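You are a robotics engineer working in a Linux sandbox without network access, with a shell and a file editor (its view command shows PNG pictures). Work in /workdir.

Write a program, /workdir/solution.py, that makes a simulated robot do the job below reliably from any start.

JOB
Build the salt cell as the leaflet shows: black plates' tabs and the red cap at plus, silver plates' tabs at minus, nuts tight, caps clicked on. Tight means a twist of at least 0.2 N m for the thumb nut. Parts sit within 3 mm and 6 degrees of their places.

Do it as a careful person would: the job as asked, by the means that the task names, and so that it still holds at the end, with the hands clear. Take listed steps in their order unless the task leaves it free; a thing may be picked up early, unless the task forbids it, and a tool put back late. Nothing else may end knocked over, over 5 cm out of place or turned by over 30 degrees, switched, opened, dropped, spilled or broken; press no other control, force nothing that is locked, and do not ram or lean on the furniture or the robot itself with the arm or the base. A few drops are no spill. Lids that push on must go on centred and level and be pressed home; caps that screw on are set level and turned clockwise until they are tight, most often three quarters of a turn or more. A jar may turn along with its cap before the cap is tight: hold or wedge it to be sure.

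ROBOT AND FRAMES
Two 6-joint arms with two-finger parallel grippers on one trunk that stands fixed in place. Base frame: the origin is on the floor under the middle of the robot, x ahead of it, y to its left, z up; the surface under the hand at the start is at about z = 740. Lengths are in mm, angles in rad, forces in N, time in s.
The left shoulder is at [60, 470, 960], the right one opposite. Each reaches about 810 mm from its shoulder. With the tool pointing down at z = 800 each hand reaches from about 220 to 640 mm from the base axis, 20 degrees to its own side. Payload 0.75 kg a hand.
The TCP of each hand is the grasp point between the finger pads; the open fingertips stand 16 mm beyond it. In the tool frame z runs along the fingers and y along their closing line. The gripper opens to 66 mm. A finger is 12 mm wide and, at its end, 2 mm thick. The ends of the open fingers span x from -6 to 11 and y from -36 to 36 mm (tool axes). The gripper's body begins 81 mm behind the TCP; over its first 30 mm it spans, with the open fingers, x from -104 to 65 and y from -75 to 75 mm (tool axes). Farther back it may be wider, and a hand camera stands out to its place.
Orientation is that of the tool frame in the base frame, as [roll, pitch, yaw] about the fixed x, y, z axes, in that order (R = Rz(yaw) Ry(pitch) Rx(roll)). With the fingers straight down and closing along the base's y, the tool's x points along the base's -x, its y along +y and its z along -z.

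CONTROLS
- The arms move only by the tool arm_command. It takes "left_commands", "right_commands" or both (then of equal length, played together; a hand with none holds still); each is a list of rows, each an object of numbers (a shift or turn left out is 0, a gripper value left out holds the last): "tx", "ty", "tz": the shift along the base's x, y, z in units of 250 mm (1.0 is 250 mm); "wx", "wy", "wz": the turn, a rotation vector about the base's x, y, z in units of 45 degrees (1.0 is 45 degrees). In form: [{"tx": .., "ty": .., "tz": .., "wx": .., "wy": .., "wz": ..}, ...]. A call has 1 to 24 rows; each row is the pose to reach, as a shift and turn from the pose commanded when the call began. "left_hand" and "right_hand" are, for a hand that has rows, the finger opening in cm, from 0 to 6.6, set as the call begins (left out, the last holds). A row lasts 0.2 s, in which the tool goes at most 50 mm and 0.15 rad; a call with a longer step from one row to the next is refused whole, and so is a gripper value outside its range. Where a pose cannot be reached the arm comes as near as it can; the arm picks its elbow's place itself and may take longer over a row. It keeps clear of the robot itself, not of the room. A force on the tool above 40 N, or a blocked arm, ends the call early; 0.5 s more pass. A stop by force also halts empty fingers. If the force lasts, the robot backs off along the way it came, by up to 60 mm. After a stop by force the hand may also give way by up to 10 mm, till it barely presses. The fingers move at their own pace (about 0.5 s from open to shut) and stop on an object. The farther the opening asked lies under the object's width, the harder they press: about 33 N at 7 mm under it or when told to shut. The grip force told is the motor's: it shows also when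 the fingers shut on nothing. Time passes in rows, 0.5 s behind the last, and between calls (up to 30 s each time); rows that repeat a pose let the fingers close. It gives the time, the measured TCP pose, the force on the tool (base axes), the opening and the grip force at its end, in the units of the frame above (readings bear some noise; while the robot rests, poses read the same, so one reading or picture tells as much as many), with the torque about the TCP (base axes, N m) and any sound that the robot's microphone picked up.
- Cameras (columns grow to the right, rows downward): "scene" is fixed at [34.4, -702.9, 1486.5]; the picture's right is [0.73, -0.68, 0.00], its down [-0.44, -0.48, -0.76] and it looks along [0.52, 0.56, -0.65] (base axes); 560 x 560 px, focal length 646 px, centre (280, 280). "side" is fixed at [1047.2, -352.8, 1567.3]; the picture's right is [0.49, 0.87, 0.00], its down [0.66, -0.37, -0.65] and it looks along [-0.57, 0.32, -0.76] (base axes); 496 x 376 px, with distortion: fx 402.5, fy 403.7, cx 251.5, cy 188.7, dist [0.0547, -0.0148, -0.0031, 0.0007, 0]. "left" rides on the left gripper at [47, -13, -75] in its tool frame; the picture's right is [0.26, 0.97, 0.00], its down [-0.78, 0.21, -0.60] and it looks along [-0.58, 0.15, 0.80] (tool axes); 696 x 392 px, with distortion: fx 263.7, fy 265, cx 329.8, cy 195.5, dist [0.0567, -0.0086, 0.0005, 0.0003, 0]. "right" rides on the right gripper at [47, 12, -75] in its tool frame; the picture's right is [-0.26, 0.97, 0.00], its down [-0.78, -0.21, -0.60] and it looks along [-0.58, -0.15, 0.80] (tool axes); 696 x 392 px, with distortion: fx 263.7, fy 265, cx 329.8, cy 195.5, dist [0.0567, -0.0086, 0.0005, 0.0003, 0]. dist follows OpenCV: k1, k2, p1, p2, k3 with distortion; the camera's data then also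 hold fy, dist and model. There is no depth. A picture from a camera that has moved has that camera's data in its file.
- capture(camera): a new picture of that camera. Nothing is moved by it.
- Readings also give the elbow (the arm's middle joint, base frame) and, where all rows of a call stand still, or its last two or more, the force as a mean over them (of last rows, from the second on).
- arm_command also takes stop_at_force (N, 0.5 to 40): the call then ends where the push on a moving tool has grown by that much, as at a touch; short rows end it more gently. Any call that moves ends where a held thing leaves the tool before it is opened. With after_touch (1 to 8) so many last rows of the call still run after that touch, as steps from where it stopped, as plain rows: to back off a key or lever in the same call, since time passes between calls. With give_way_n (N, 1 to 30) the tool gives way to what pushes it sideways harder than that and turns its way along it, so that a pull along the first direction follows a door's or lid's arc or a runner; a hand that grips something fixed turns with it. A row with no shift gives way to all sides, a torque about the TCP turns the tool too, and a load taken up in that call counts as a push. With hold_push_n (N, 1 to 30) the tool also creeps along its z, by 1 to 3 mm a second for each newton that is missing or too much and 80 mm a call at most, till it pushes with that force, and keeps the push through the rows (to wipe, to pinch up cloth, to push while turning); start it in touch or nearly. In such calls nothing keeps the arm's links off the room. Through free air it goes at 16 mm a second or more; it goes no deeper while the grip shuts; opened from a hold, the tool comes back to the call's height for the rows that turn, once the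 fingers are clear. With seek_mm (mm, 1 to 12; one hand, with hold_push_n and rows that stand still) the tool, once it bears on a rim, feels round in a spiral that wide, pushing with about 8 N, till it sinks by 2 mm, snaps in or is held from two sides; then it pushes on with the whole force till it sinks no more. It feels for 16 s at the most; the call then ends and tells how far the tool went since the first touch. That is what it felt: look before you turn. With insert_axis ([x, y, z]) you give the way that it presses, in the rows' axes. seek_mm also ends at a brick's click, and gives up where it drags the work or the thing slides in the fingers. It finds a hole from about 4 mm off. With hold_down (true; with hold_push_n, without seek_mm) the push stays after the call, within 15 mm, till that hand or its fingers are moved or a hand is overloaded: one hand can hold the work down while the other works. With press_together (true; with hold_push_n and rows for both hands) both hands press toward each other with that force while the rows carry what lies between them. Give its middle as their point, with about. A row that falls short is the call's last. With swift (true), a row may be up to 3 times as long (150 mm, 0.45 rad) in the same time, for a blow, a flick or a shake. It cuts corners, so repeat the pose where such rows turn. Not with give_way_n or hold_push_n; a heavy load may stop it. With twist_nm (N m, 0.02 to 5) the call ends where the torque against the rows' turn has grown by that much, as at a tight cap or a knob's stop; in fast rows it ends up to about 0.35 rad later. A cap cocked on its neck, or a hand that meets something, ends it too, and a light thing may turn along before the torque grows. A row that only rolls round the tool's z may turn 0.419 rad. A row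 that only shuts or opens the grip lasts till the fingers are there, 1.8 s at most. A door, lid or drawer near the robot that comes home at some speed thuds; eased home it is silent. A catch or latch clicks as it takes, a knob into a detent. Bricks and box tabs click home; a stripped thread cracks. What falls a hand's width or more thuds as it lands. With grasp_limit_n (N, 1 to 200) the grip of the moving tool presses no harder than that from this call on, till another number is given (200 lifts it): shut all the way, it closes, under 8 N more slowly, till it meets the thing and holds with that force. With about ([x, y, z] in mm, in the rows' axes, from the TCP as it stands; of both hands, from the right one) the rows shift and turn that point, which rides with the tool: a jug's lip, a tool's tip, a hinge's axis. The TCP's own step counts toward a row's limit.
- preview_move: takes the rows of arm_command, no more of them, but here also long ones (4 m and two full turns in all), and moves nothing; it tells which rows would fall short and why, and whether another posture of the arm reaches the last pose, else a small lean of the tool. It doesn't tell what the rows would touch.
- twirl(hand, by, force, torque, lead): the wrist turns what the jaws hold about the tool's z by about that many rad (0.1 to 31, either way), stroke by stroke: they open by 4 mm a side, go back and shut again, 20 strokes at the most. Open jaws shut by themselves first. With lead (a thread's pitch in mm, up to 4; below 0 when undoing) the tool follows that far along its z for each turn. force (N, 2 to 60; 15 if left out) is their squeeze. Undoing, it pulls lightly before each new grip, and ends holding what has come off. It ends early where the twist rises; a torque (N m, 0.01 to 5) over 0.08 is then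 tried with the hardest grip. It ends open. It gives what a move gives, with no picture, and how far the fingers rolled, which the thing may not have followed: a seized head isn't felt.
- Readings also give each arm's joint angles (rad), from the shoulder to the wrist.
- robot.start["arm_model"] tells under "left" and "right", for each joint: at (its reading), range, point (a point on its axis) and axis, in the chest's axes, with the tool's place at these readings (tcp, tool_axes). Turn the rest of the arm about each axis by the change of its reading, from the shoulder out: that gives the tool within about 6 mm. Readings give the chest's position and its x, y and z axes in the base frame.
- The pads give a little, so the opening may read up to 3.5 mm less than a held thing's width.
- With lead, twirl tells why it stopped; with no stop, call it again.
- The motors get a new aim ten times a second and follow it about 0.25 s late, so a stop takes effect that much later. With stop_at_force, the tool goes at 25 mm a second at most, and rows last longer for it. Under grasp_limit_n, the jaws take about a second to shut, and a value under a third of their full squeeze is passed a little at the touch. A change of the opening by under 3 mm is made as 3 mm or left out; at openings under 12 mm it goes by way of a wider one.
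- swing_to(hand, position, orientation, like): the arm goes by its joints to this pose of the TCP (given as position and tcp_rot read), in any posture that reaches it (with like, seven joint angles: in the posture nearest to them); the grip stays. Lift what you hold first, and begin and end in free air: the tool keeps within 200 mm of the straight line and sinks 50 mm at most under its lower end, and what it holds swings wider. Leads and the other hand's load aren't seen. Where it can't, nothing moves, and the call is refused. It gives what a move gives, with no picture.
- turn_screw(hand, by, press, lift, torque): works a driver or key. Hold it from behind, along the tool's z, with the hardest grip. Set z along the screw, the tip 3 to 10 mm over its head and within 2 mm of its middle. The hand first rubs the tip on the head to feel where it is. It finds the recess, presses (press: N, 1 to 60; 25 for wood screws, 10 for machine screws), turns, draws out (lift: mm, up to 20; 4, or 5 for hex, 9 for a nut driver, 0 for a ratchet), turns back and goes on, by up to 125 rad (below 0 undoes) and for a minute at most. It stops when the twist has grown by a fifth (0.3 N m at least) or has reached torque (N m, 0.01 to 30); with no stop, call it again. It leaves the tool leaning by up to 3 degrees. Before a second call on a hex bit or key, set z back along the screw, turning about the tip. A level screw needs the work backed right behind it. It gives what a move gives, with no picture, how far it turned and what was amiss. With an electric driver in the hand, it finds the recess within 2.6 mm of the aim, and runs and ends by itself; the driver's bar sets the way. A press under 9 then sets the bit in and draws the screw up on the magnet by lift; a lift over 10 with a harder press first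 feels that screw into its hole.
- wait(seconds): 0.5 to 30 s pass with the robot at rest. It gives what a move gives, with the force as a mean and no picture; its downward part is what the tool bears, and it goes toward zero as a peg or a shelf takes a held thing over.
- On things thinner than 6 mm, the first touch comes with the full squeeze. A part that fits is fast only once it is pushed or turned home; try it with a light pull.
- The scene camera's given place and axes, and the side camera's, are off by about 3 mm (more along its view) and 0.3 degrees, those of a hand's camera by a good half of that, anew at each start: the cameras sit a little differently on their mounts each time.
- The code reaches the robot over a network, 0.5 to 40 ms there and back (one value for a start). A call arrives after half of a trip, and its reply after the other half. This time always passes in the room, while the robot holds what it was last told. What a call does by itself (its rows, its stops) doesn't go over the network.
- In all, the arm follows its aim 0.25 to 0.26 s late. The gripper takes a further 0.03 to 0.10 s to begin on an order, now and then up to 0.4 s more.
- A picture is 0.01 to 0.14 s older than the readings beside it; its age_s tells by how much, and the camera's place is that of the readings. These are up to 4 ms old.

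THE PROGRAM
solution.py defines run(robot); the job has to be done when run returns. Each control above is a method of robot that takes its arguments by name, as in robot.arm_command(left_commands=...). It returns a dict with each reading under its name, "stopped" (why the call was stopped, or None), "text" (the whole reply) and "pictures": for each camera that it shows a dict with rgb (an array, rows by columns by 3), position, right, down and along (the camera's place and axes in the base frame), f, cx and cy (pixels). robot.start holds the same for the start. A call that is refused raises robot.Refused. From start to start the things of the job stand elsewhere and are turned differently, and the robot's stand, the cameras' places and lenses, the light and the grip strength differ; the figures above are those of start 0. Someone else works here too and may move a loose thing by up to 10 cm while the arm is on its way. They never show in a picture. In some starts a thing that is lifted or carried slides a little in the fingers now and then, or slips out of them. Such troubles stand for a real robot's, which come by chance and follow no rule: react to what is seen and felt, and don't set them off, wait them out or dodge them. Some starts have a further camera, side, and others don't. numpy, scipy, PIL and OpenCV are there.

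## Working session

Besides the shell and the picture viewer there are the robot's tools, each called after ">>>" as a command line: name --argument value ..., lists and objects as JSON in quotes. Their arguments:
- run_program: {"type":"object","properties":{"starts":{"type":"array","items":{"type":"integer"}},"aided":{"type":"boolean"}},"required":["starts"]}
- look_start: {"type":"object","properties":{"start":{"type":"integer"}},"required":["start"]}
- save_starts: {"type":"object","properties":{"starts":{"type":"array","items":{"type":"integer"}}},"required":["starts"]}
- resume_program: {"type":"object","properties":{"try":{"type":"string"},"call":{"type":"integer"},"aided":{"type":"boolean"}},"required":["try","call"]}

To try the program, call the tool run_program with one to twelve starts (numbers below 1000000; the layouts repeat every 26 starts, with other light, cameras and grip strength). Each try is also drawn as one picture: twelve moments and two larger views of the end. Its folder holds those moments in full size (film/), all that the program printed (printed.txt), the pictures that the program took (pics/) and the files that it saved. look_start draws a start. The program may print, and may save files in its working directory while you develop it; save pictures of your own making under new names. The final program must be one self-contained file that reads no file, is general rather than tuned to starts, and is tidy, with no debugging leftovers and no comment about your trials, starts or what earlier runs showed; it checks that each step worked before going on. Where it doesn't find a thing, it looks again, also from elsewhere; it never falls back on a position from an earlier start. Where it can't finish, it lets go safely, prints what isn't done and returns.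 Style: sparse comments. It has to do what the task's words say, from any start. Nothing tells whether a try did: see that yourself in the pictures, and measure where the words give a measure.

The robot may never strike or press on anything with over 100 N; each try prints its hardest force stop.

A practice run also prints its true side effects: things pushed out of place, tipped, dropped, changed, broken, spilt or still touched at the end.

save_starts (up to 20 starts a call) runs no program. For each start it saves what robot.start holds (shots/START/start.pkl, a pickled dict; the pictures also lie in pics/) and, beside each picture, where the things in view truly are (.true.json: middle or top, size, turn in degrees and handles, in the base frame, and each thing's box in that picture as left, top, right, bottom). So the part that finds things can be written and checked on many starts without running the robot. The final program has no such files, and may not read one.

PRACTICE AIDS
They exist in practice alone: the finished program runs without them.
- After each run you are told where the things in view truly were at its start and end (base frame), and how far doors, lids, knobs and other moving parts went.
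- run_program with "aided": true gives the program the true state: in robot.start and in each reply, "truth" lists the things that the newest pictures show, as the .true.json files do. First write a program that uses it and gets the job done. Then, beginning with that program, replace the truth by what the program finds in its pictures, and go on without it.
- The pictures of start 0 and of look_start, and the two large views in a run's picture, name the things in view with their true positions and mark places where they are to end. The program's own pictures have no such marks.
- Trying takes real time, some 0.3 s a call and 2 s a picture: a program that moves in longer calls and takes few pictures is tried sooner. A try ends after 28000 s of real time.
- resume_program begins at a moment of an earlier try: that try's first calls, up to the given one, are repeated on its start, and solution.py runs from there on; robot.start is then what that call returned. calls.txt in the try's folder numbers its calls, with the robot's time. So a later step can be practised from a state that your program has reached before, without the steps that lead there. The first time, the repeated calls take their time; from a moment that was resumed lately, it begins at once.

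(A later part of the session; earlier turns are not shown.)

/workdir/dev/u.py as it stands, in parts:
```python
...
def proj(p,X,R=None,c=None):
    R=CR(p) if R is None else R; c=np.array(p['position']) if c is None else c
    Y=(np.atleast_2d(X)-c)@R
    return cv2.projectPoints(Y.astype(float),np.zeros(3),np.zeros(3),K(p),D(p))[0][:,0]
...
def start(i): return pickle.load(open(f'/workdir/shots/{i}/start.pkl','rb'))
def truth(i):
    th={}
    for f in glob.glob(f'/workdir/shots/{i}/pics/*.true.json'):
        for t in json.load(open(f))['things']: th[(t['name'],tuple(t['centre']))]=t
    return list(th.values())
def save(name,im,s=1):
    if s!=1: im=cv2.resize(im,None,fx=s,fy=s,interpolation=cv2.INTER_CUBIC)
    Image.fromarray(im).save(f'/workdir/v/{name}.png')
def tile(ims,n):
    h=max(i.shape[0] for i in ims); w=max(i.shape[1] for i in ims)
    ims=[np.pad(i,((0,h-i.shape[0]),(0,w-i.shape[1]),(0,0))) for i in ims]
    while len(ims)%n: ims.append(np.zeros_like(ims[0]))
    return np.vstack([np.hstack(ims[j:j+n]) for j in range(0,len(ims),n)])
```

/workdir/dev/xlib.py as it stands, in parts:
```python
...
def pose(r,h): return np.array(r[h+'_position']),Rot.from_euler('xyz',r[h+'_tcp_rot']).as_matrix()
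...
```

```bash
cd /workdir/dev; cat > an8.py <<'E'
from u import *
C={}
def samp(p,X):
    uv=proj(p,X).astype(np.float32);H,W=p['rgb'].shape[:2]
    uv=uv[(uv[:,0]>0)&(uv[:,0]<W-1)&(uv[:,1]>0)&(uv[:,1]<H-1)]
    return cv2.remap(p['rgb'],uv[None,:,0],uv[None,:,1],1)[0].astype(float) if len(uv) else np.zeros((0,3))
for i in range(26):
    s=start(i);p=s['pictures']['scene'];T=truth(i)
    g=np.array([[x,y,740.] for x in range(300,480,10) for y in range(-300,200,10)])
    tab=np.percentile(samp(p,g),65,axis=0)
    row={'table':tab/255}
    for t in T:
        c=np.array(t['centre']);c[2]=t['foot_top_z'][1];v=samp(p,c[None])
        if 'ring' in t['name'] or 'nut' in t['name']:
            v=samp(p,c+np.array([[x,y,0] for x in range(-8,9,2) for y in range(-8,9,2)]))
            if len(v): k=v.sum(1) if 'ring' in t['name'] else v[:,0]-v[:,2];v=v[np.argsort(-k)[:8]].mean(0)[None]
        if len(v): row.setdefault(t['name'],[]).append(v[0]/tab)
    hsv=cv2.cvtColor(p['rgb'],cv2.COLOR_RGB2HSV)
    v=samp(p,np.array([[x,y,748.] for x in range(480,660,3) for y in range(-300,100,3)]))/tab
    l=v.mean(1);row['teal']=v[(v[:,1]-v[:,0])/l>.4];row['wood']=v[((v[:,0]-v[:,2])/l>.35)&((v[:,0]-v[:,1])/l>.1)]
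    for k,v in row.items(): C.setdefault(k,[]).append(v if k=='table' else np.median(v,0))
for k,v in C.items():
    v=np.array(v);l=v.mean(1);f=np.c_[(v[:,0]-v[:,1])/(l+.15),(v[:,2]-v[:,1])/(l+.15),l]
    print(k,np.median(v,0),'f',np.median(f,0),f.min(0),f.max(0))
for st in (7,19,0):
  L=pickle.load(open(f'/workdir/runs/006_start{st}/log.pkl','rb'))
  for h in('left','right'):
    o=[]
    for l in L:
        if l['kind']=='cap' and l['h']==h:
            v=l['pic']['rgb'][::4,::4].reshape(-1,3).astype(float);k=(v.mean(1)>110)&(abs(v[:,0]-v[:,2])<50);o.append(np.median(v[k],0))
    print(st,h,np.percentile(o,[5,50,95],axis=0).ravel())
E
python3 an8.py
```

```text
table [0.78 0.74 0.69] f [ 0.05 -0.08  0.73] [-0.01 -0.14  0.59] [ 0.1  -0.02  0.92]
anode plate [0.29 0.33 0.41] f [-0.06  0.14  0.34] [-0.11 -0.12  0.2 ] [0.14 0.24 0.52]
spacer ring [1.24 1.31 1.4 ] f [-0.04  0.07  1.32] [-0.09  0.02  1.09] [0.   0.15 1.54]
cathode plate [0.9  0.98 1.14] f [-0.08  0.13  1.01] [-0.1   0.09  0.86] [-0.06  0.15  1.28]
clamp bar [0.45 0.85 1.36] f [-0.41  0.53  0.88] [-0.54  0.42  0.44] [-0.31  0.66  0.99]
thumb nut [1.08 0.98 0.44] f [ 0.12 -0.56  0.82] [ 0.04 -0.85  0.53] [ 0.17 -0.31  1.1 ]
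teal [0.25 0.58 0.7 ] f [-0.51  0.17  0.5 ] [-0.65  0.1   0.36] [-0.43  0.22  0.62]
wood [0.89 0.72 0.54] f [ 0.19 -0.21  0.72] [ 0.17 -0.29  0.52] [ 0.22 -0.18  0.79]
7 left [168.  162.9 152.  180.  174.  162.  192.1 186.1 175.1]
7 right [166.9 166.9 158.9 184.  184.  175.  197.3 198.3 189.2]
19 left [182.   169.45 149.   195.   182.   161.   206.2  194.1  173.  ]
19 right [202.7 185.8 162.6 214.  198.  172.  228.  210.1 183.1]
0 left [201.  187.  163.  216.  201.  176.  233.1 217.1 189.1]
0 right [197.8 184.9 161.9 214.  200.  177.  228.3 214.2 187.4]/workdir/dev/an8.py:20: RuntimeWarning: invalid value encountered in divide
  l=v.mean(1);row['teal']=v[(v[:,1]-v[:,0])/l>.4];row['wood']=v[((v[:,0]-v[:,2])/l>.35)&((v[:,0]-v[:,1])/l>.1)]
```

```bash
mkdir -p /workdir/dev/src; cd /workdir/dev/src; cat > a_geo.py <<'E'
"""Builds the salt cell with two soft arms, guided by model fits in the hand cameras' pictures.

Lengths are in mm, poses are 4x4 matrices in the base frame, twists are (shift, turn).
"""
import cv2
import numpy as np
from numpy.linalg import inv, norm
from scipy.spatial.transform import Rotation

TABLE = 740.0
DEG = np.pi / 180
UP = np.array([0.0, 0.0, 1.0])


class Trouble(Exception):
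    """A step that did not work out."""


# ---------------------------------------------------------------- geometry

def rot_x(a):
    c, s = np.cos(a), np.sin(a)
    return np.array([[1, 0, 0], [0, c, -s], [0, s, c]])


def rot_y(a):
    c, s = np.cos(a), np.sin(a)
    return np.array([[c, 0, s], [0, 1, 0], [-s, 0, c]])


def rot_z(a):
    c, s = np.cos(a), np.sin(a)
    return np.array([[c, -s, 0], [s, c, 0], [0, 0, 1]])


def rot_of(vector):
    return cv2.Rodrigues(np.array(vector, float))[0]


def vector_of(R):
    return Rotation.from_matrix(R).as_rotvec()


def frame(p=(0, 0, 0), R=np.eye(3)):
    T = np.eye(4)
    T[:3, :3], T[:3, 3] = R, p
    return T


def carry(T, points):
    return np.asarray(points, float) @ T[:3, :3].T + T[:3, 3]


def shifted(T, by):
    return frame(T[:3, 3] + by, T[:3, :3])


def twisted(T, twist):
    return frame(T[:3, 3] + twist[:3], rot_of(twist[3:]) @ T[:3, :3])


def twist_between(A, B):
    return np.r_[B[:3, 3] - A[:3, 3], vector_of(B[:3, :3] @ A[:3, :3].T)]


def heading(v):
    return np.arctan2(v[1], v[0])


def wrapped(a, period=2 * np.pi):
    return (a + period / 2) % period - period / 2


def unit(v):
    return v / (norm(v, axis=-1, keepdims=True) + 1e-12)


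def spread(shift, turn):
    """Covariance of a twist from standard deviations in mm and degrees."""
    return np.diag(np.r_[np.ones(3) * shift, np.ones(3) * turn * DEG] ** 2 + 1e-12)
E
cat > b_shape.py <<'E'


# ---------------------------------------------------------------- shapes

# Red minus green, blue minus green and log brightness, relative to the table's colour; then their spreads.
COLOURS = {
    'wood': (0.22, -0.24, -0.15, 0.09, 0.10, 0.40),
    'teal': (-0.50, 0.17, -0.35, 0.18, 0.10, 0.50),
    'white': (-0.03, 0.07, 0.25, 0.05, 0.07, 0.22),
    'rod': (-0.03, 0.05, 0.10, 0.08, 0.08, 0.30),
    'brass': (0.12, -0.52, -0.35, 0.16, 0.22, 0.50),
    'black': (-0.04, 0.11, -0.90, 0.10, 0.12, 0.40),
    'silver': (-0.08, 0.14, 0.05, 0.04, 0.05, 0.30),
    'blue': (-0.41, 0.53, -0.05, 0.16, 0.18, 0.45),
    'yellow': (0.14, -0.58, -0.05, 0.10, 0.22, 0.40),
    'red': (0.85, 0.02, -0.45, 0.30, 0.12, 0.45),
    'jet': (0.0, 0.05, -1.30, 0.10, 0.10, 0.45),
}
MATERIALS = list(COLOURS)
PALETTE = np.array([COLOURS[m] for m in MATERIALS])


class Solid:
    """An upright box or cylinder, with upright holes (x, y, radius). Only `edges` are looked for."""

    def __init__(self, material, x, y, z, rounded=False, holes=(), edges='top side'):
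        self.material = MATERIALS.index(material)
        self.lo, self.hi = np.array([x, y, z], float).T
        self.rounded, self.holes, self.edges = rounded, holes, edges
        self.middle = (self.lo + self.hi) / 2
        self.radius = (self.hi[0] - self.lo[0]) / 2

    def hit(self, origin, rays):
        """Distance along each ray to this solid, infinite for a miss."""
        with np.errstate(divide='ignore', invalid='ignore'):
            a, b = (self.lo - origin) / rays, (self.hi - origin) / rays
            near, far = np.minimum(a, b), np.maximum(a, b)
            enter, leave = near.max(1), far.min(1)
            if self.rounded:
                first, last = self._circle(origin, rays, self.middle[:2], self.radius)
                enter, leave = np.maximum(near[:, 2], first), np.minimum(far[:, 2], last)
            for x, y, radius in self.holes:
                first, last = self._circle(origin, rays, (x, y), radius)
                enter = np.where((first < enter) & (enter < last), last, enter)
            return np.where((enter < leave) & (enter > 0), enter, np.inf)

    @staticmethod
    def _circle(origin, rays, centre, radius):
        o, d = origin[:2] - centre, rays[:, :2]
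        a, b = (d * d).sum(1), d @ o
        root = np.sqrt(b * b - a * (o @ o - radius ** 2))
        return (-b - root) / a, (-b + root) / a

    def outline(self, eye):
        """Rows of point, tangent and a direction that leads off the face, for the edges seen from `eye`."""
        rows = []

        def line(a, b, out):
            count = int(max(2, min(norm(b - a) / 2, 30)))
            for k in (np.arange(count) + 0.5) / count:
                rows.append(np.r_[a + (b - a) * (0.06 + 0.88 * k), unit(b - a), out])

        def circle(x, y, z, radius, sign, count):
            for a in np.arange(count) * 2 * np.pi / count:
                c, s = np.cos(a), np.sin(a)
                rows.append([x + radius * c, y + radius * s, z, -s, c, 0, sign * c, sign * s, 0])

        above = eye[2] > self.middle[2]
        z0, z1 = (self.lo[2], self.hi[2]) if above else (self.hi[2], self.lo[2])
        if 'top' in self.edges:
            for x, y, radius in self.holes:
                circle(x, y, z1, radius, -1, 20)
        if self.rounded:
            if 'top' in self.edges:
                circle(*self.middle[:2], z1, self.radius, 1, int(12 + 3 * self.radius))
            away = eye[:2] - self.middle[:2]
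            if 'side' in self.edges and norm(away) > self.radius:
                for sign in (-1, 1):
                    out = rot_z(heading(away) + sign * np.arccos(self.radius / norm(away)))[:, 0]
                    foot = np.r_[self.middle[:2], 0] + out * self.radius
                    line(foot + z0 * UP, foot + z1 * UP, out)
        else:
            corners = np.array([[x, y, 0] for x, y in zip(
                (self.lo[0], self.hi[0], self.hi[0], self.lo[0]), (self.lo[1], self.lo[1], self.hi[1], self.hi[1]))])
            for a, b in zip(corners, np.roll(corners, -1, 0)):
                out = np.cross(unit(b - a), UP)
                facing = out @ (eye - a) > 0
                if 'top' in self.edges and not (facing and 'foot' in self.edges):
                    line(a + z1 * UP, b + z1 * UP, out)
                elif facing and 'foot' in self.edges:
                    line(a + z0 * UP, b + z0 * UP, np.sign(z0 - z1) * UP)
        return np.array(rows, float).reshape(-1, 9)


def box(material, x, y, z, **more):
    return Solid(material, x, y, z, **more)


def cylinder(material, x, y, radius, z, **more):
    return Solid(material, (x - radius, x + radius), (y - radius, y + radius), z, rounded=True, **more)
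E
cat > c_view.py <<'E'


# ---------------------------------------------------------------- pictures

# One finger in the tool frame, y counted outward from its pad: the tip, the waist and the knuckle.
FINGER_TIP = np.array([[-2.3, 0.2, 16], [7.9, 0.2, 16], [7.5, 2.1, 16], [-2.3, 2.1, 16]])
FINGER_WAIST = np.array([[-17.8, 4.3, -30], [17.2, 4.3, -30], [17.2, 21.2, -30], [-17.8, 21.2, -30]])
FINGER_KNUCKLE = np.array([[17, 2, -30], [20, 22, -32], [25, 42, -48], [29, 2, -48], [29, 42, -62],
                           [-26, 4, -62], [-26, 42, -62], [-18, 4, -30]])


def colour_features(rgb):
    light = rgb.mean(-1) + 0.15
    return np.stack([(rgb[..., 0] - rgb[..., 1]) / light, (rgb[..., 2] - rgb[..., 1]) / light,
                     np.log(np.maximum(light, 0.05) / 1.15)], -1)


def strangeness(features, material):
    """How many spreads a colour lies from a material's."""
    row = PALETTE[MATERIALS.index(material) if isinstance(material, str) else material]
    return norm((features - row[..., :3]) / row[..., 3:], axis=-1)


class Body:
    """Solids at a pose. `doubt` is the pose's covariance where a fit may move it."""

    def __init__(self, solids, pose, doubt=None, held=False):
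        self.solids, self.pose, self.doubt, self.held = solids, pose, doubt, held
        self.sought = self.found = 0
        self.sure = doubt

    @property
    def place(self):
        return self.pose[:3, 3]

    @property
    def match(self):
        return self.found / max(self.sought, 12)


class View:
    """A picture. Its camera sits at `mount` on a carrier (a tool, or the camera itself) at `pose`."""

    def __init__(self, picture, pose, mount=np.eye(4), doubt=None, opening=None):
        self.rgb = np.asarray(picture['rgb'], np.float32)
        self.focal = np.array([picture['f'], picture.get('fy', picture['f'])], float)
        self.centre = np.array([picture['cx'], picture['cy']], float)
        self.lens = np.array(picture.get('dist', np.zeros(5)), float)
        self.pose, self.mount, self.doubt, self.opening = pose, mount, doubt, opening
        self.sure = doubt
        self.free = np.zeros(self.rgb.shape[:2], np.uint8)
        self.free[3:-3, 3:-3] = 1
        if opening is not None:
            self.mask_fingers()

    @property
    def camera(self):
        return self.pose @ self.mount

    def pixels(self, points, camera=None):
        p = carry(inv(self.camera if camera is None else camera), points)
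        x, y = np.moveaxis(np.clip(p[..., :2] / np.maximum(p[..., 2:], 1), -1.9, 1.9), -1, 0)
        k1, k2, p1, p2, k3 = self.lens
        r2 = x * x + y * y
        scale = 1 + r2 * (k1 + r2 * (k2 + r2 * k3))
        bent = [x * scale + 2 * p1 * x * y + p2 * (r2 + 2 * x * x), y * scale + p1 * (r2 + 2 * y * y) + 2 * p2 * x * y]
        return np.where(p[..., 2:] > 5, np.stack(bent, -1) * self.focal + self.centre, -99)

    def rays(self, pixels):
        flat = (np.asarray(pixels, float).reshape(-1, 1, 2) - self.centre) / self.focal
        flat = cv2.undistortPoints(flat, np.eye(3), self.lens)[:, 0]
        return unit(np.c_[flat, np.ones(len(flat))] @ self.camera[:3, :3].T)

    def ground(self, pixels, z):
        rays, eye = self.rays(pixels), self.camera[:3, 3]
        return eye + rays * ((z - eye[2]) / np.minimum(rays[:, 2], -1e-3))[:, None]

    def mask_fingers(self):
        for side in (-1, 1):
            for part in (np.r_[FINGER_TIP, FINGER_WAIST], FINGER_KNUCKLE):
                points = (part + [0, self.opening / 2, 0]) * [1, side, 1]
                p = carry(inv(self.mount), points)
                hull = cv2.convexHull((p[:, :2] / np.maximum(p[:, 2:], 4)).astype(np.float32))[:, 0]
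                rim = np.concatenate([np.linspace(a, b, 30) for a, b in zip(hull, np.roll(hull, -1, 0))])
                rim = np.round(self.pixels(np.c_[rim, np.ones(len(rim))] * 50, np.eye(4))).astype(np.int32)
                cv2.fillPoly(self.free, [rim], 0)
                cv2.polylines(self.free, [rim], True, 0, 5)

    @staticmethod
    def sample(image, pixels, interpolation=cv2.INTER_LINEAR):
        flat = np.asarray(pixels, np.float32).reshape(-1, 2)
        grid = np.pad(flat, ((0, -len(flat) % 512 or 512), (0, 0))).reshape(-1, 512, 2)
        values = cv2.remap(image, grid[..., 0].copy(), grid[..., 1].copy(), interpolation)
        return values.reshape(-1, *image.shape[2:])[:len(flat)].reshape(np.shape(pixels)[:-1] + image.shape[2:])

    def visible(self, pixels):
        return self.sample(self.free, pixels, cv2.INTER_NEAREST) > 0

    def table_colour(self):
        x, y = np.meshgrid(np.arange(270, 720, 6.0), np.arange(-600, 450, 6.0))
        pixels = self.pixels(np.stack([x, y, np.full_like(x, TABLE)], -1).reshape(-1, 3))
        seen = self.sample(self.rgb, pixels[self.visible(pixels)])
        seen = seen[(np.ptp(seen, axis=1) < 0.3 * seen.mean(1)) & (seen.mean(1) > 70)]
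        return np.percentile(seen, 60, axis=0) if len(seen) > 200 else None

    def balance(self, white):
        self.image = (self.rgb / white).astype(np.float32)

    def cast(self, bodies, rays):
        """Distance and material of what each ray meets first."""
        depth, material = np.full(len(rays), np.inf), np.full(len(rays), -1)
        for body in bodies:
            origin, local = carry(inv(body.pose), self.camera[:3, 3]), rays @ body.pose[:3, :3]
            for solid in body.solids:
                distance = solid.hit(origin, local)
                nearer = distance < depth
                depth[nearer], material[nearer] = distance[nearer], solid.material
        return depth, material

    def model_edges(self, bodies):
        """The bodies' edges that should show: point, pixel, outward normal, pixels per mm, material, body."""
        eye = self.camera[:3, 3]
        rows = [np.zeros((0, 11))]
        for index, body in enumerate(bodies):
            R = body.pose[:3, :3]
            for solid in body.solids:
                o = solid.outline(carry(inv(body.pose), eye))
                rows.append(np.c_[carry(body.pose, o[:, :3]), o[:, 3:6] @ R.T, o[:, 6:] @ R.T,
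                                  np.tile([solid.material, index], (len(o), 1))])
        rows = np.concatenate(rows)
        rows = rows[self.visible(self.pixels(rows[:, :3]))]
        points, tangents, outward = rows[:, :3], rows[:, 3:6], rows[:, 6:9]
        material, owner = rows[:, 9].astype(int), rows[:, 10].astype(int)
        pixels = self.pixels(points)
        slopes = np.stack([(self.pixels(points + step) - pixels) * 20 for step in np.eye(3) / 20], -1)
        normals = unit(np.einsum('nij,nj->ni', slopes, tangents))[:, ::-1] * [1, -1]
        gain = np.einsum('ni,nij->nj', normals, slopes)
        sign = np.sign((gain * outward).sum(1))[:, None]
        normals, gain = normals * sign, gain * sign
        keep = np.ones(len(rows), bool)
        if len(rows):
            distance = norm(points - eye, axis=1)
            depth, inside = self.cast(bodies, self.rays(pixels - 1.2 * normals))
            behind, outside = self.cast(bodies, self.rays(pixels + 1.2 * normals))
            keep = (inside == material) & (abs(depth - distance) < 4) & (behind > distance - 2.5)
            keep &= (outside != material) | (norm(outward @ UP[:, None], axis=1) < 2) & self.creases(material, behind, distance)
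        return [a[keep] for a in (points, pixels, normals, gain, material, owner)]

    @staticmethod
    def creases(material, behind, distance):
        """Light parts show a rim even against their own flank."""
        return np.isin(material, [MATERIALS.index('white'), MATERIALS.index('yellow')]) & (behind < distance + 6)

    def picture_edges(self, pixels, normals, material, reach):
        """The three best steps in colour along each normal: their offsets in pixels and their weights."""
        steps = np.arange(-reach - 2.5, reach + 2.6, 0.5)
        line = pixels[:, None] + steps[:, None] * normals[:, None]
        along = (normals[:, ::-1] * [1, -1])[:, None]
        rgb = sum(self.sample(self.image, line + k * along) for k in (-1, 0, 1)) / 3
        free = self.visible(line)
        change = rgb[:, 2:] - rgb[:, :-2]
        change = (change[:, 2:] + 2 * change[:, 1:-1] + change[:, :-2])[:, 2:-2] / 4
        grey = change.mean(-1, keepdims=True)
        size = norm(grey + 2 * (change - grey), axis=-1)
        before, at, after = size[:, :-2], size[:, 1:-1], size[:, 2:]
        offsets = steps[5:-5] + 0.25 * np.clip((after - before) / (2 * at - before - after + 1e-6), -1, 1)
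        odd = strangeness(colour_features(rgb), material[:, None])
        inner, outer = odd[:, 1:-9], odd[:, 9:-1]
        weight = (at >= before) & (at > after) & free[:, 1:-9] & free[:, 9:-1] & free[:, 5:-5]
        weight = weight * at ** 2 / (at ** 2 + 0.07 ** 2) / (1 + (inner / 3) ** 4) / (1 + np.exp(np.clip(2 * (inner - outer), -9, 9)))
        best = np.argsort(-weight, axis=1)[:, :3]
        return np.take_along_axis(offsets, best, 1), np.take_along_axis(weight, best, 1)

    def fit(self, bodies, rounds=3):
        """Moves the camera and the bodies, each within its doubt, till their edges lie on the picture's."""
        loose = [thing for thing in (self, *bodies) if thing.doubt is not None]
        first = [thing.pose for thing in loose]
        prior = np.zeros((6 * len(loose),) * 2)
        for k, thing in enumerate(loose):
            prior[6 * k:6 * k + 6, 6 * k:6 * k + 6] = thing.doubt
        grips = [(body, inv(self.pose) @ body.pose) for body in bodies if body.held]
        knowledge, total, belief = inv(prior), np.zeros(len(prior)), prior
        for number in range(rounds):
            points, pixels, normals, gain, material, owner = self.model_edges(bodies)
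            for body in bodies:
                body.sought = body.found = 0
            if len(points) < 6:
                break
            J = np.zeros((len(points), len(prior)))
            for k, thing in enumerate(loose):
                moved = -1.0 * np.array([not b.held for b in bodies]) if thing is self else np.array([b is thing for b in bodies])
                J[:, 6 * k:6 * k + 6] = moved[owner, None] * np.c_[gain, np.cross(points - thing.pose[:3, 3], gain)]
            scatter = np.sqrt(((J @ belief) * J).sum(1))
            reach = int(np.clip(2.5 * np.percentile(scatter, 90) + 2, 3, 30))
            offsets, weights = self.picture_edges(pixels, normals, material, reach)
            step, information, agreed = agree(J, offsets, weights, total, knowledge, belief, reach)
            total += step
            belief = inv(knowledge + information / (30 if number == 0 and reach > 6 else 1))
            for k, thing in enumerate(loose):
                thing.pose = twisted(first[k], total[6 * k:6 * k + 6])
                thing.sure = inv(knowledge + information)[6 * k:6 * k + 6, 6 * k:6 * k + 6]
            for body, grip in grips:
                if body.doubt is None:
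                    body.pose = self.pose @ grip
                else:
                    body.pose = self.pose @ inv(first[0]) @ body.pose if self.doubt is not None else body.pose
            for index, body in enumerate(bodies):
                body.sought, body.found = int((owner == index).sum()), float(agreed[owner == index].sum())
            self.last = (points, pixels, normals, gain, material, owner, offsets - (J @ step)[:, None], weights, J @ step)


def agree(J, offsets, weights, total, knowledge, belief, reach):
    """The step that most edge candidates agree on, the information they give, and each edge's support."""
    def support(steps, width):
        miss = offsets - (steps @ J.T)[..., None]
        return weights * np.exp(-0.5 * (miss / width) ** 2)

    def cost(steps, width):
        drift = ((total + steps) @ knowledge * (total + steps)).sum(-1)
        return drift / 2 - np.log(support(steps, width).max(-1) + 0.15).sum(-1) / 3

    starts = np.zeros((1, J.shape[1]))
    if reach > 6:
        draws = np.random.default_rng(0).standard_normal((300, J.shape[1])) @ np.linalg.cholesky(belief).T
        starts = np.r_[starts, draws[np.argsort(cost(draws, reach / 6))[:4]]]
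    results = []
    for step in starts:
        for width in np.geomspace(max(reach / 4, 1.0), 0.6, 9):
            share = support(step, width)
            share = share / (share.sum(1, keepdims=True) + 0.08)
            trust = (share * weights).sum(1) / (1.5 * width) ** 2
            target = (share * offsets).sum(1) / (share.sum(1) + 1e-9)
            information = J.T @ (J * trust[:, None])
            step = np.linalg.solve(knowledge + information, J.T @ (trust * target) - knowledge @ total)
        results.append((cost(step, 0.8), step, information))
    _, step, information = min(results, key=lambda r: r[0])
    return step, information, np.minimum(support(step, 1.0).max(1) * 2.5, 1)
E
cd ..; cat > eng.py <<'E'
import os,glob
for f in sorted(glob.glob('/workdir/dev/src/[a-c]_*.py')): exec(compile(open(f).read(),f,'exec'))
import pickle,json
from PIL import Image
np.set_printoptions(precision=2,suppress=True,linewidth=170)
def camof(p): return frame(p['position'],Rotation.from_matrix(np.array([p['right'],p['down'],p['along']]).T).as_matrix())
def toolof(r,h): return frame(r[h+'_position'],Rotation.from_euler('xyz',r[h+'_tcp_rot']).as_matrix())
def draw(v,bodies,s=2,box=None):
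    im=cv2.resize((v.rgb*np.where(v.free>0,1,.6)[...,None]).astype(np.uint8),None,fx=s,fy=s,interpolation=cv2.INTER_CUBIC)
    pts,px,n,g,m,o=v.model_edges(bodies)
    if len(px):
        off,w=v.picture_edges(px,n,m,3);ok=(w*np.exp(-.5*off**2)).max(1)>.2
        for p,k in zip(px,ok): cv2.circle(im,tuple(np.round((p+.5)*s-.5).astype(int)),1,(0,255,0) if k else (255,0,255),-1)
    if box is not None: im=im[int(box[1]*s):int(box[3]*s),int(box[0]*s):int(box[2]*s)]
    return im
from u import save,tile
E
cat > t1.py <<'E'
from eng import *
G0=dict(jx=60,jy0=-95,jy1=160,jz=6,tx=12,ty=24,bx=24,by0=-70,bz=18,hx=38,hy0=86,hy1=130,hz=58,lx=21,ly=101,ls=8,py=120,pr=3,pz=71,ry=40,rr=3,rz=90,oz=26,ox=21,
  ph=40,phr=4,pl0=-66,pl1=66,pw=25,tl=86,tw0=10,tw1=25,bhr=3.5,rhr=3.5,rR=8.5,nhr=3,nR=12,nz=15,bw=14,bl=60,lz=0.1)
def cell(g):
    g=type('G',(),g)
    return [box('wood',(-g.jx,g.jx),(g.jy0,g.jy1),(0,g.jz),edges='top foot'),
      box('wood',(-g.tx,g.tx),(g.jy0-g.ty,g.jy1+g.ty),(0,g.jz),edges='top foot'),
      box('teal',(-g.bx,g.bx),(g.by0,g.hy0+5),(g.jz,g.bz),edges='top foot'),
      box('teal',(-g.hx,g.hx),(g.hy0,g.hy1),(g.jz,g.hz),edges='top'),
      *[box('wood',(s*29-4,s*29+4),(-67,-37),(g.jz,18),edges='') for s in(-1,1)],box('wood',(-20,20),(-79,-71),(g.jz,18),edges=''),
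      *[box('wood',(s*43-4,s*43+4),(92,124),(g.jz,18),edges='') for s in(-1,1)],
      *[box('white',(s*g.lx-g.ls,s*g.lx+g.ls),(g.ly-g.ls,g.ly+g.ls),(g.hz,g.hz+g.lz),edges='top') for s in(-1,1)],
      *[cylinder('brass',s*g.ox,g.py,g.pr,(g.hz,g.pz)) for s in(-1,1)],
      *[cylinder('teal',0,s*g.ry,9,(g.bz,g.oz),edges='') for s in(-1,1)],
      *[cylinder('rod',0,s*g.ry,g.rr,(g.oz,g.rz)) for s in(-1,1)]]
def part(name,g):
    g=type('G',(),g)
    if 'plate' in name:
        m,s=('black',1) if 'anode' in name else('silver',-1)
        return [box(m,(-g.pw,g.pw),(g.pl0,g.pl1),(0,2),holes=[(0,-g.ph,g.phr),(0,g.ph,g.phr)],edges='top foot'),box(m,sorted((s*g.tw0,s*g.tw1)),(g.pl1-5,g.tl),(0,2),edges='top foot')]
    if 'bar' in name: return [box('blue',(-g.bw,g.bw),(-g.bl,g.bl),(0,8),holes=[(0,-g.ph,g.bhr),(0,g.ph,g.bhr)],edges='top foot')]
    if 'ring' in name: return [cylinder('white',0,0,g.rR,(0,8),holes=[(0,0,g.rhr)],edges='top')]
    return [cylinder('yellow',0,0,g.nR,(0,g.nz),holes=[(0,0,g.nhr)],edges='top')]
def tpose(t):
    y=t['yaw']*DEG;c=np.array(t['centre'],float);c[2]=t['foot_top_z'][0]
    if 'plate' in t['name']:
        R=rot_z(y+np.pi/2);return frame(c-R[:,1]*10,R)
    return frame(c,rot_z(y-np.pi/2))
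from u import truth,start
CELL0={7:(547,-197),19:(598,-37),0:(551,-93)}
if __name__=='__main__':
    st=7
    L=pickle.load(open(f'/workdir/runs/006_start{st}/log.pkl','rb'))
    T=truth(st);ims=[]
    import time
    for l in [l for l in L if l['tag']=='cal'][::18]:
        h=l['h'];tl=toolof(l['r'],h);v=View(l['pic'],tl,inv(tl)@camof(l['pic']),spread(5,2.5),l['r'][h+'_gripper_width']);v.balance(v.table_colour())
        B=[Body(cell(G0),frame((*CELL0[st],740)))]+[Body(part(t['name'],G0),tpose(t)) for t in T]
        t0=time.time();v.fit(B,4);d=twist_between(tl,v.pose)
        print(h,d[:3],d[3:]/DEG,sum(b.found for b in B)/sum(b.sought for b in B),time.time()-t0)
        ims.append(draw(v,B,1.3))
    save('a',tile(ims,2))
E
python3 t1.py
```

```text
right [-0.99 -0.92  0.03] [ 2.91 -1.63 -1.67] 0.9702980246005827 0.28251171112060547
right [-7.2   2.95 -4.88] [ 3.23 -0.46 -1.32] 0.7801951762932373 0.23415660858154297
right [  3.3  -11.62   2.35] [ 2.66 -1.91 -3.12] 0.828276788353038 0.26159000396728516
left [ 2.96  2.72 -2.53] [-0.91  2.22 -0.63] 0.7658893642795087 0.27118921279907227
left [ 5.78 -1.25  0.72] [-2.06  2.   -0.44] 0.9523994945708433 0.2282097339630127
left [ 6.25 12.83 -3.53] [-0.25  2.07  2.13] 0.8442952801907925 0.25009942054748535
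```

View /workdir/v/a.png

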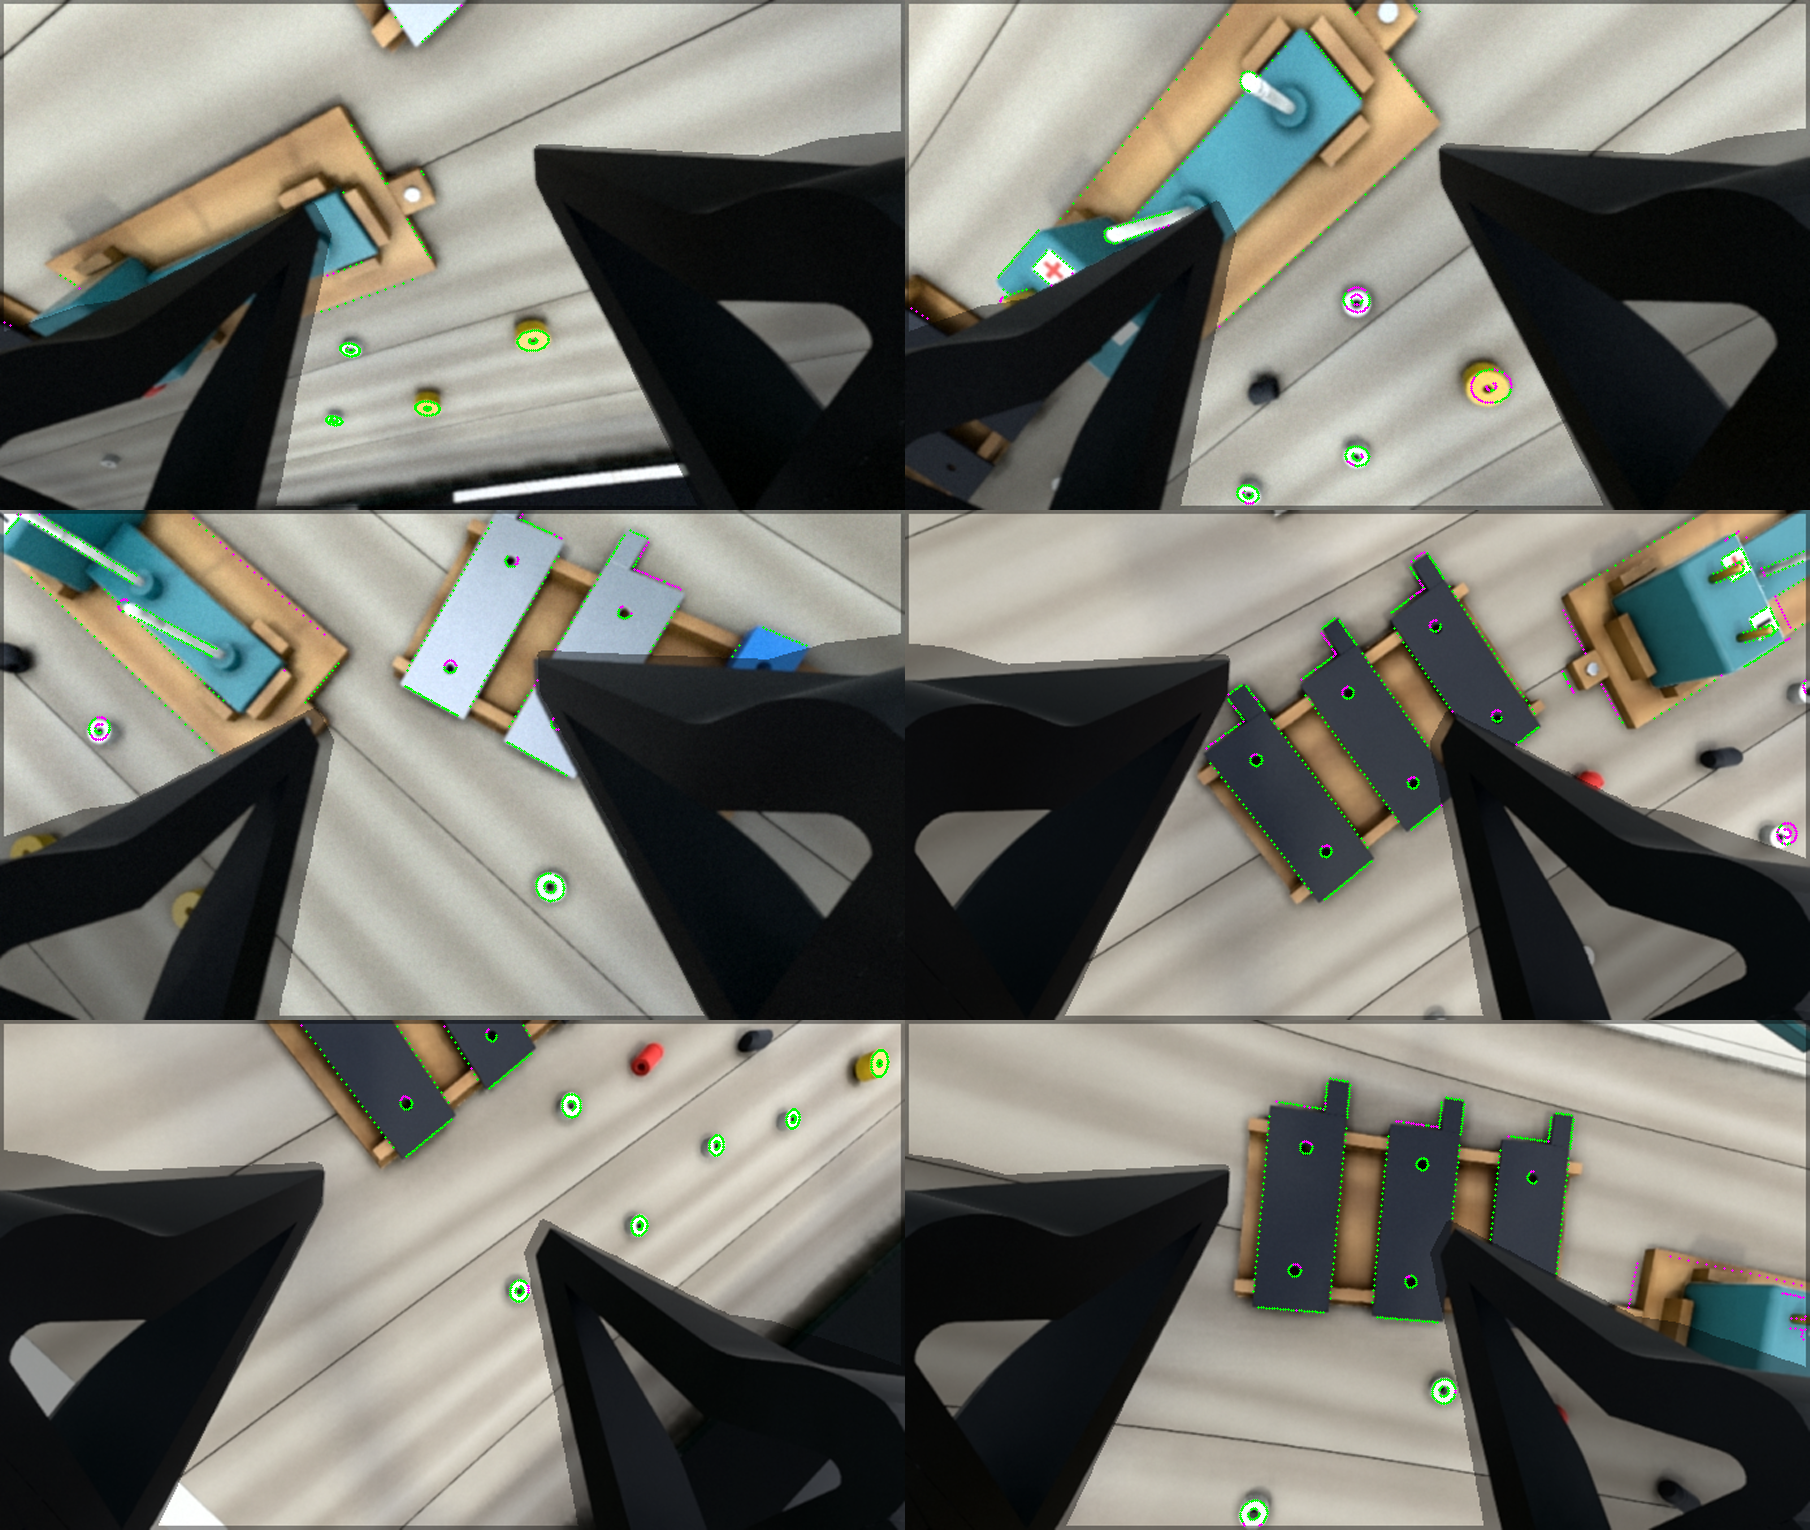

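```bash
cd /workdir; ls; ls dev dev/src runs v | head -150; cat dev/xlib.py
```

```text
dev
pics
runs
shots
solution.py
start0
v
dev:
an2.py
an3.py
an4.py
an5.py
an6.py
an7.py
an8.py
ba0.pkl
ba0.py
e2.py
e3.py
eng.py
kin0.py
lay.py
pnp0.py
rough.py
src
t1.py
tile.py
u.py
xlib.py

dev/src:
a_geo.py
b_shape.py
c_view.py

runs:
002_start1
004_start0
005_start7
006_start0
006_start19
006_start7

v:
a.png
b.png
leaf0.png
scenes0.png
scenes1.png
scenes2.png
import numpy as np, pickle, time
from scipy.spatial.transform import Rotation as Rot
np.set_printoptions(precision=2,suppress=True,linewidth=170)
LOG=[]
SH={'left':np.array([60.,470,960]),'right':np.array([60.,-470,960])}
SG={'left':np.array([-1,1,1,-1,1,-1.]),'right':np.ones(6)}
LU=np.hypot(59.55,300);AU=np.arctan2(59.55,300);LF=300.;LH=199.8
def rx(a): c,s=np.cos(a),np.sin(a);return np.array([[1,0,0],[0,c,-s],[0,s,c]])
def ry(a): c,s=np.cos(a),np.sin(a);return np.array([[c,0,s],[0,1,0],[-s,0,c]])
def rz(a): c,s=np.cos(a),np.sin(a);return np.array([[c,-s,0],[s,c,0],[0,0,1]])
def fk(h,q):
    R=rz(q[0])@ry(q[1]);p=SH[h]+R@[59.55,0,300];R=R@ry(q[2]);p=p+R[:,2]*LF
    R=R@rz(q[3])@ry(q[4])@rz(q[5]);return p+R[:,2]*LH,R
def ik(h,p,R):
    w=p-R[:,2]*LH-SH[h];d=np.linalg.norm(w)
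    c=(d*d-LU*LU-LF*LF)/(2*LU*LF)
    if c>1: return None
    e=np.arccos(c);q0=np.arctan2(w[1],w[0])
    q1=np.arctan2(np.hypot(w[0],w[1]),w[2])-np.arctan2(LF*np.sin(e),LU+LF*c)-AU;q2=e+AU
    M=(rz(q0)@ry(q1+q2)).T@R
    return np.array([q0,q1,q2,np.arctan2(M[1,2],M[0,2]),np.arccos(M[2,2]),np.arctan2(M[2,1],-M[2,0])])
def tool(az,tilt,roll=0):
    return rz(np.radians(az))@ry(np.pi-np.radians(tilt))@rz(np.radians(roll))
def pose(r,h): return np.array(r[h+'_position']),Rot.from_euler('xyz',r[h+'_tcp_rot']).as_matrix()
class Bot:
    def __init__(s,robot):
        s.rb=robot;s.r=robot.start;s.cmd={h:(pose(s.r,h)[0],tool(0,0)) for h in SH}
    def q(s,h): return ik(h,*pose(s.r,h))
    def rows(s,h,poses,hand=None,tag='',**kw):
        p0,R0=s.cmd[h]
        rows=[dict(zip(('tx','ty','tz','wx','wy','wz'),map(float,np.r_[(p-p0)/250,Rot.from_matrix(R@R0.T).as_rotvec()/(np.pi/4)]))) for p,R in poses]
        a={h+'_commands':rows}
        if hand is not None: a[h+'_hand']=hand
        s.r=r=s.rb.arm_command(**a,**kw)
        s.cmd[h]=poses[-1]
        if r['stopped']:
            print('STOP',r['stopped']); s.cmd[h]=pose(r,h)
        for k in r:
            if 'reach' in k or 'sound' in k or 'heard' in k: print(k,r[k])
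        LOG.append(dict(kind='move',h=h,cmd=poses[-1],r={k:v for k,v in r.items() if k!='truth'},tag=tag))
        return r
    def go(s,h,p,R=None,hand=None,extra=0,step=40,joint=False,**kw):
        p0,R0=s.cmd[h];R=R0 if R is None else R;p=np.array(p,float)
        w=Rot.from_matrix(R@R0.T).as_rotvec()
        n=int(max(1,np.ceil(np.linalg.norm(p-p0)/step),np.ceil(np.linalg.norm(w)/.13)))
        if joint:
            a,b=ik(h,p0,R0),ik(h,p,R); n=int(max(n*1.2,np.abs(a-b).max()/.1,1))
            P=[fk(h,a+(b-a)*(i+1)/n) for i in range(n)]
        else: P=[(p0+(p-p0)*(i+1)/n,Rot.from_rotvec(w*(i+1)/n).as_matrix()@R0) for i in range(n)]
        P+=[P[-1]]*extra
        for i in range(0,len(P),24): r=s.rows(h,P[i:i+24],hand,**kw)
        return r
    def cap(s,c,tag=''):
        r=s.rb.capture(camera=c);LOG.append(dict(kind='cap',h=c,pic=r['pictures'][c],truth=r.get('truth'),r={k:v for k,v in s.r.items() if k not in('truth','pictures')},cmd=dict(s.cmd),tag=tag));return r['pictures'][c]
def dump(): pickle.dump(LOG,open('log.pkl','wb'))
```

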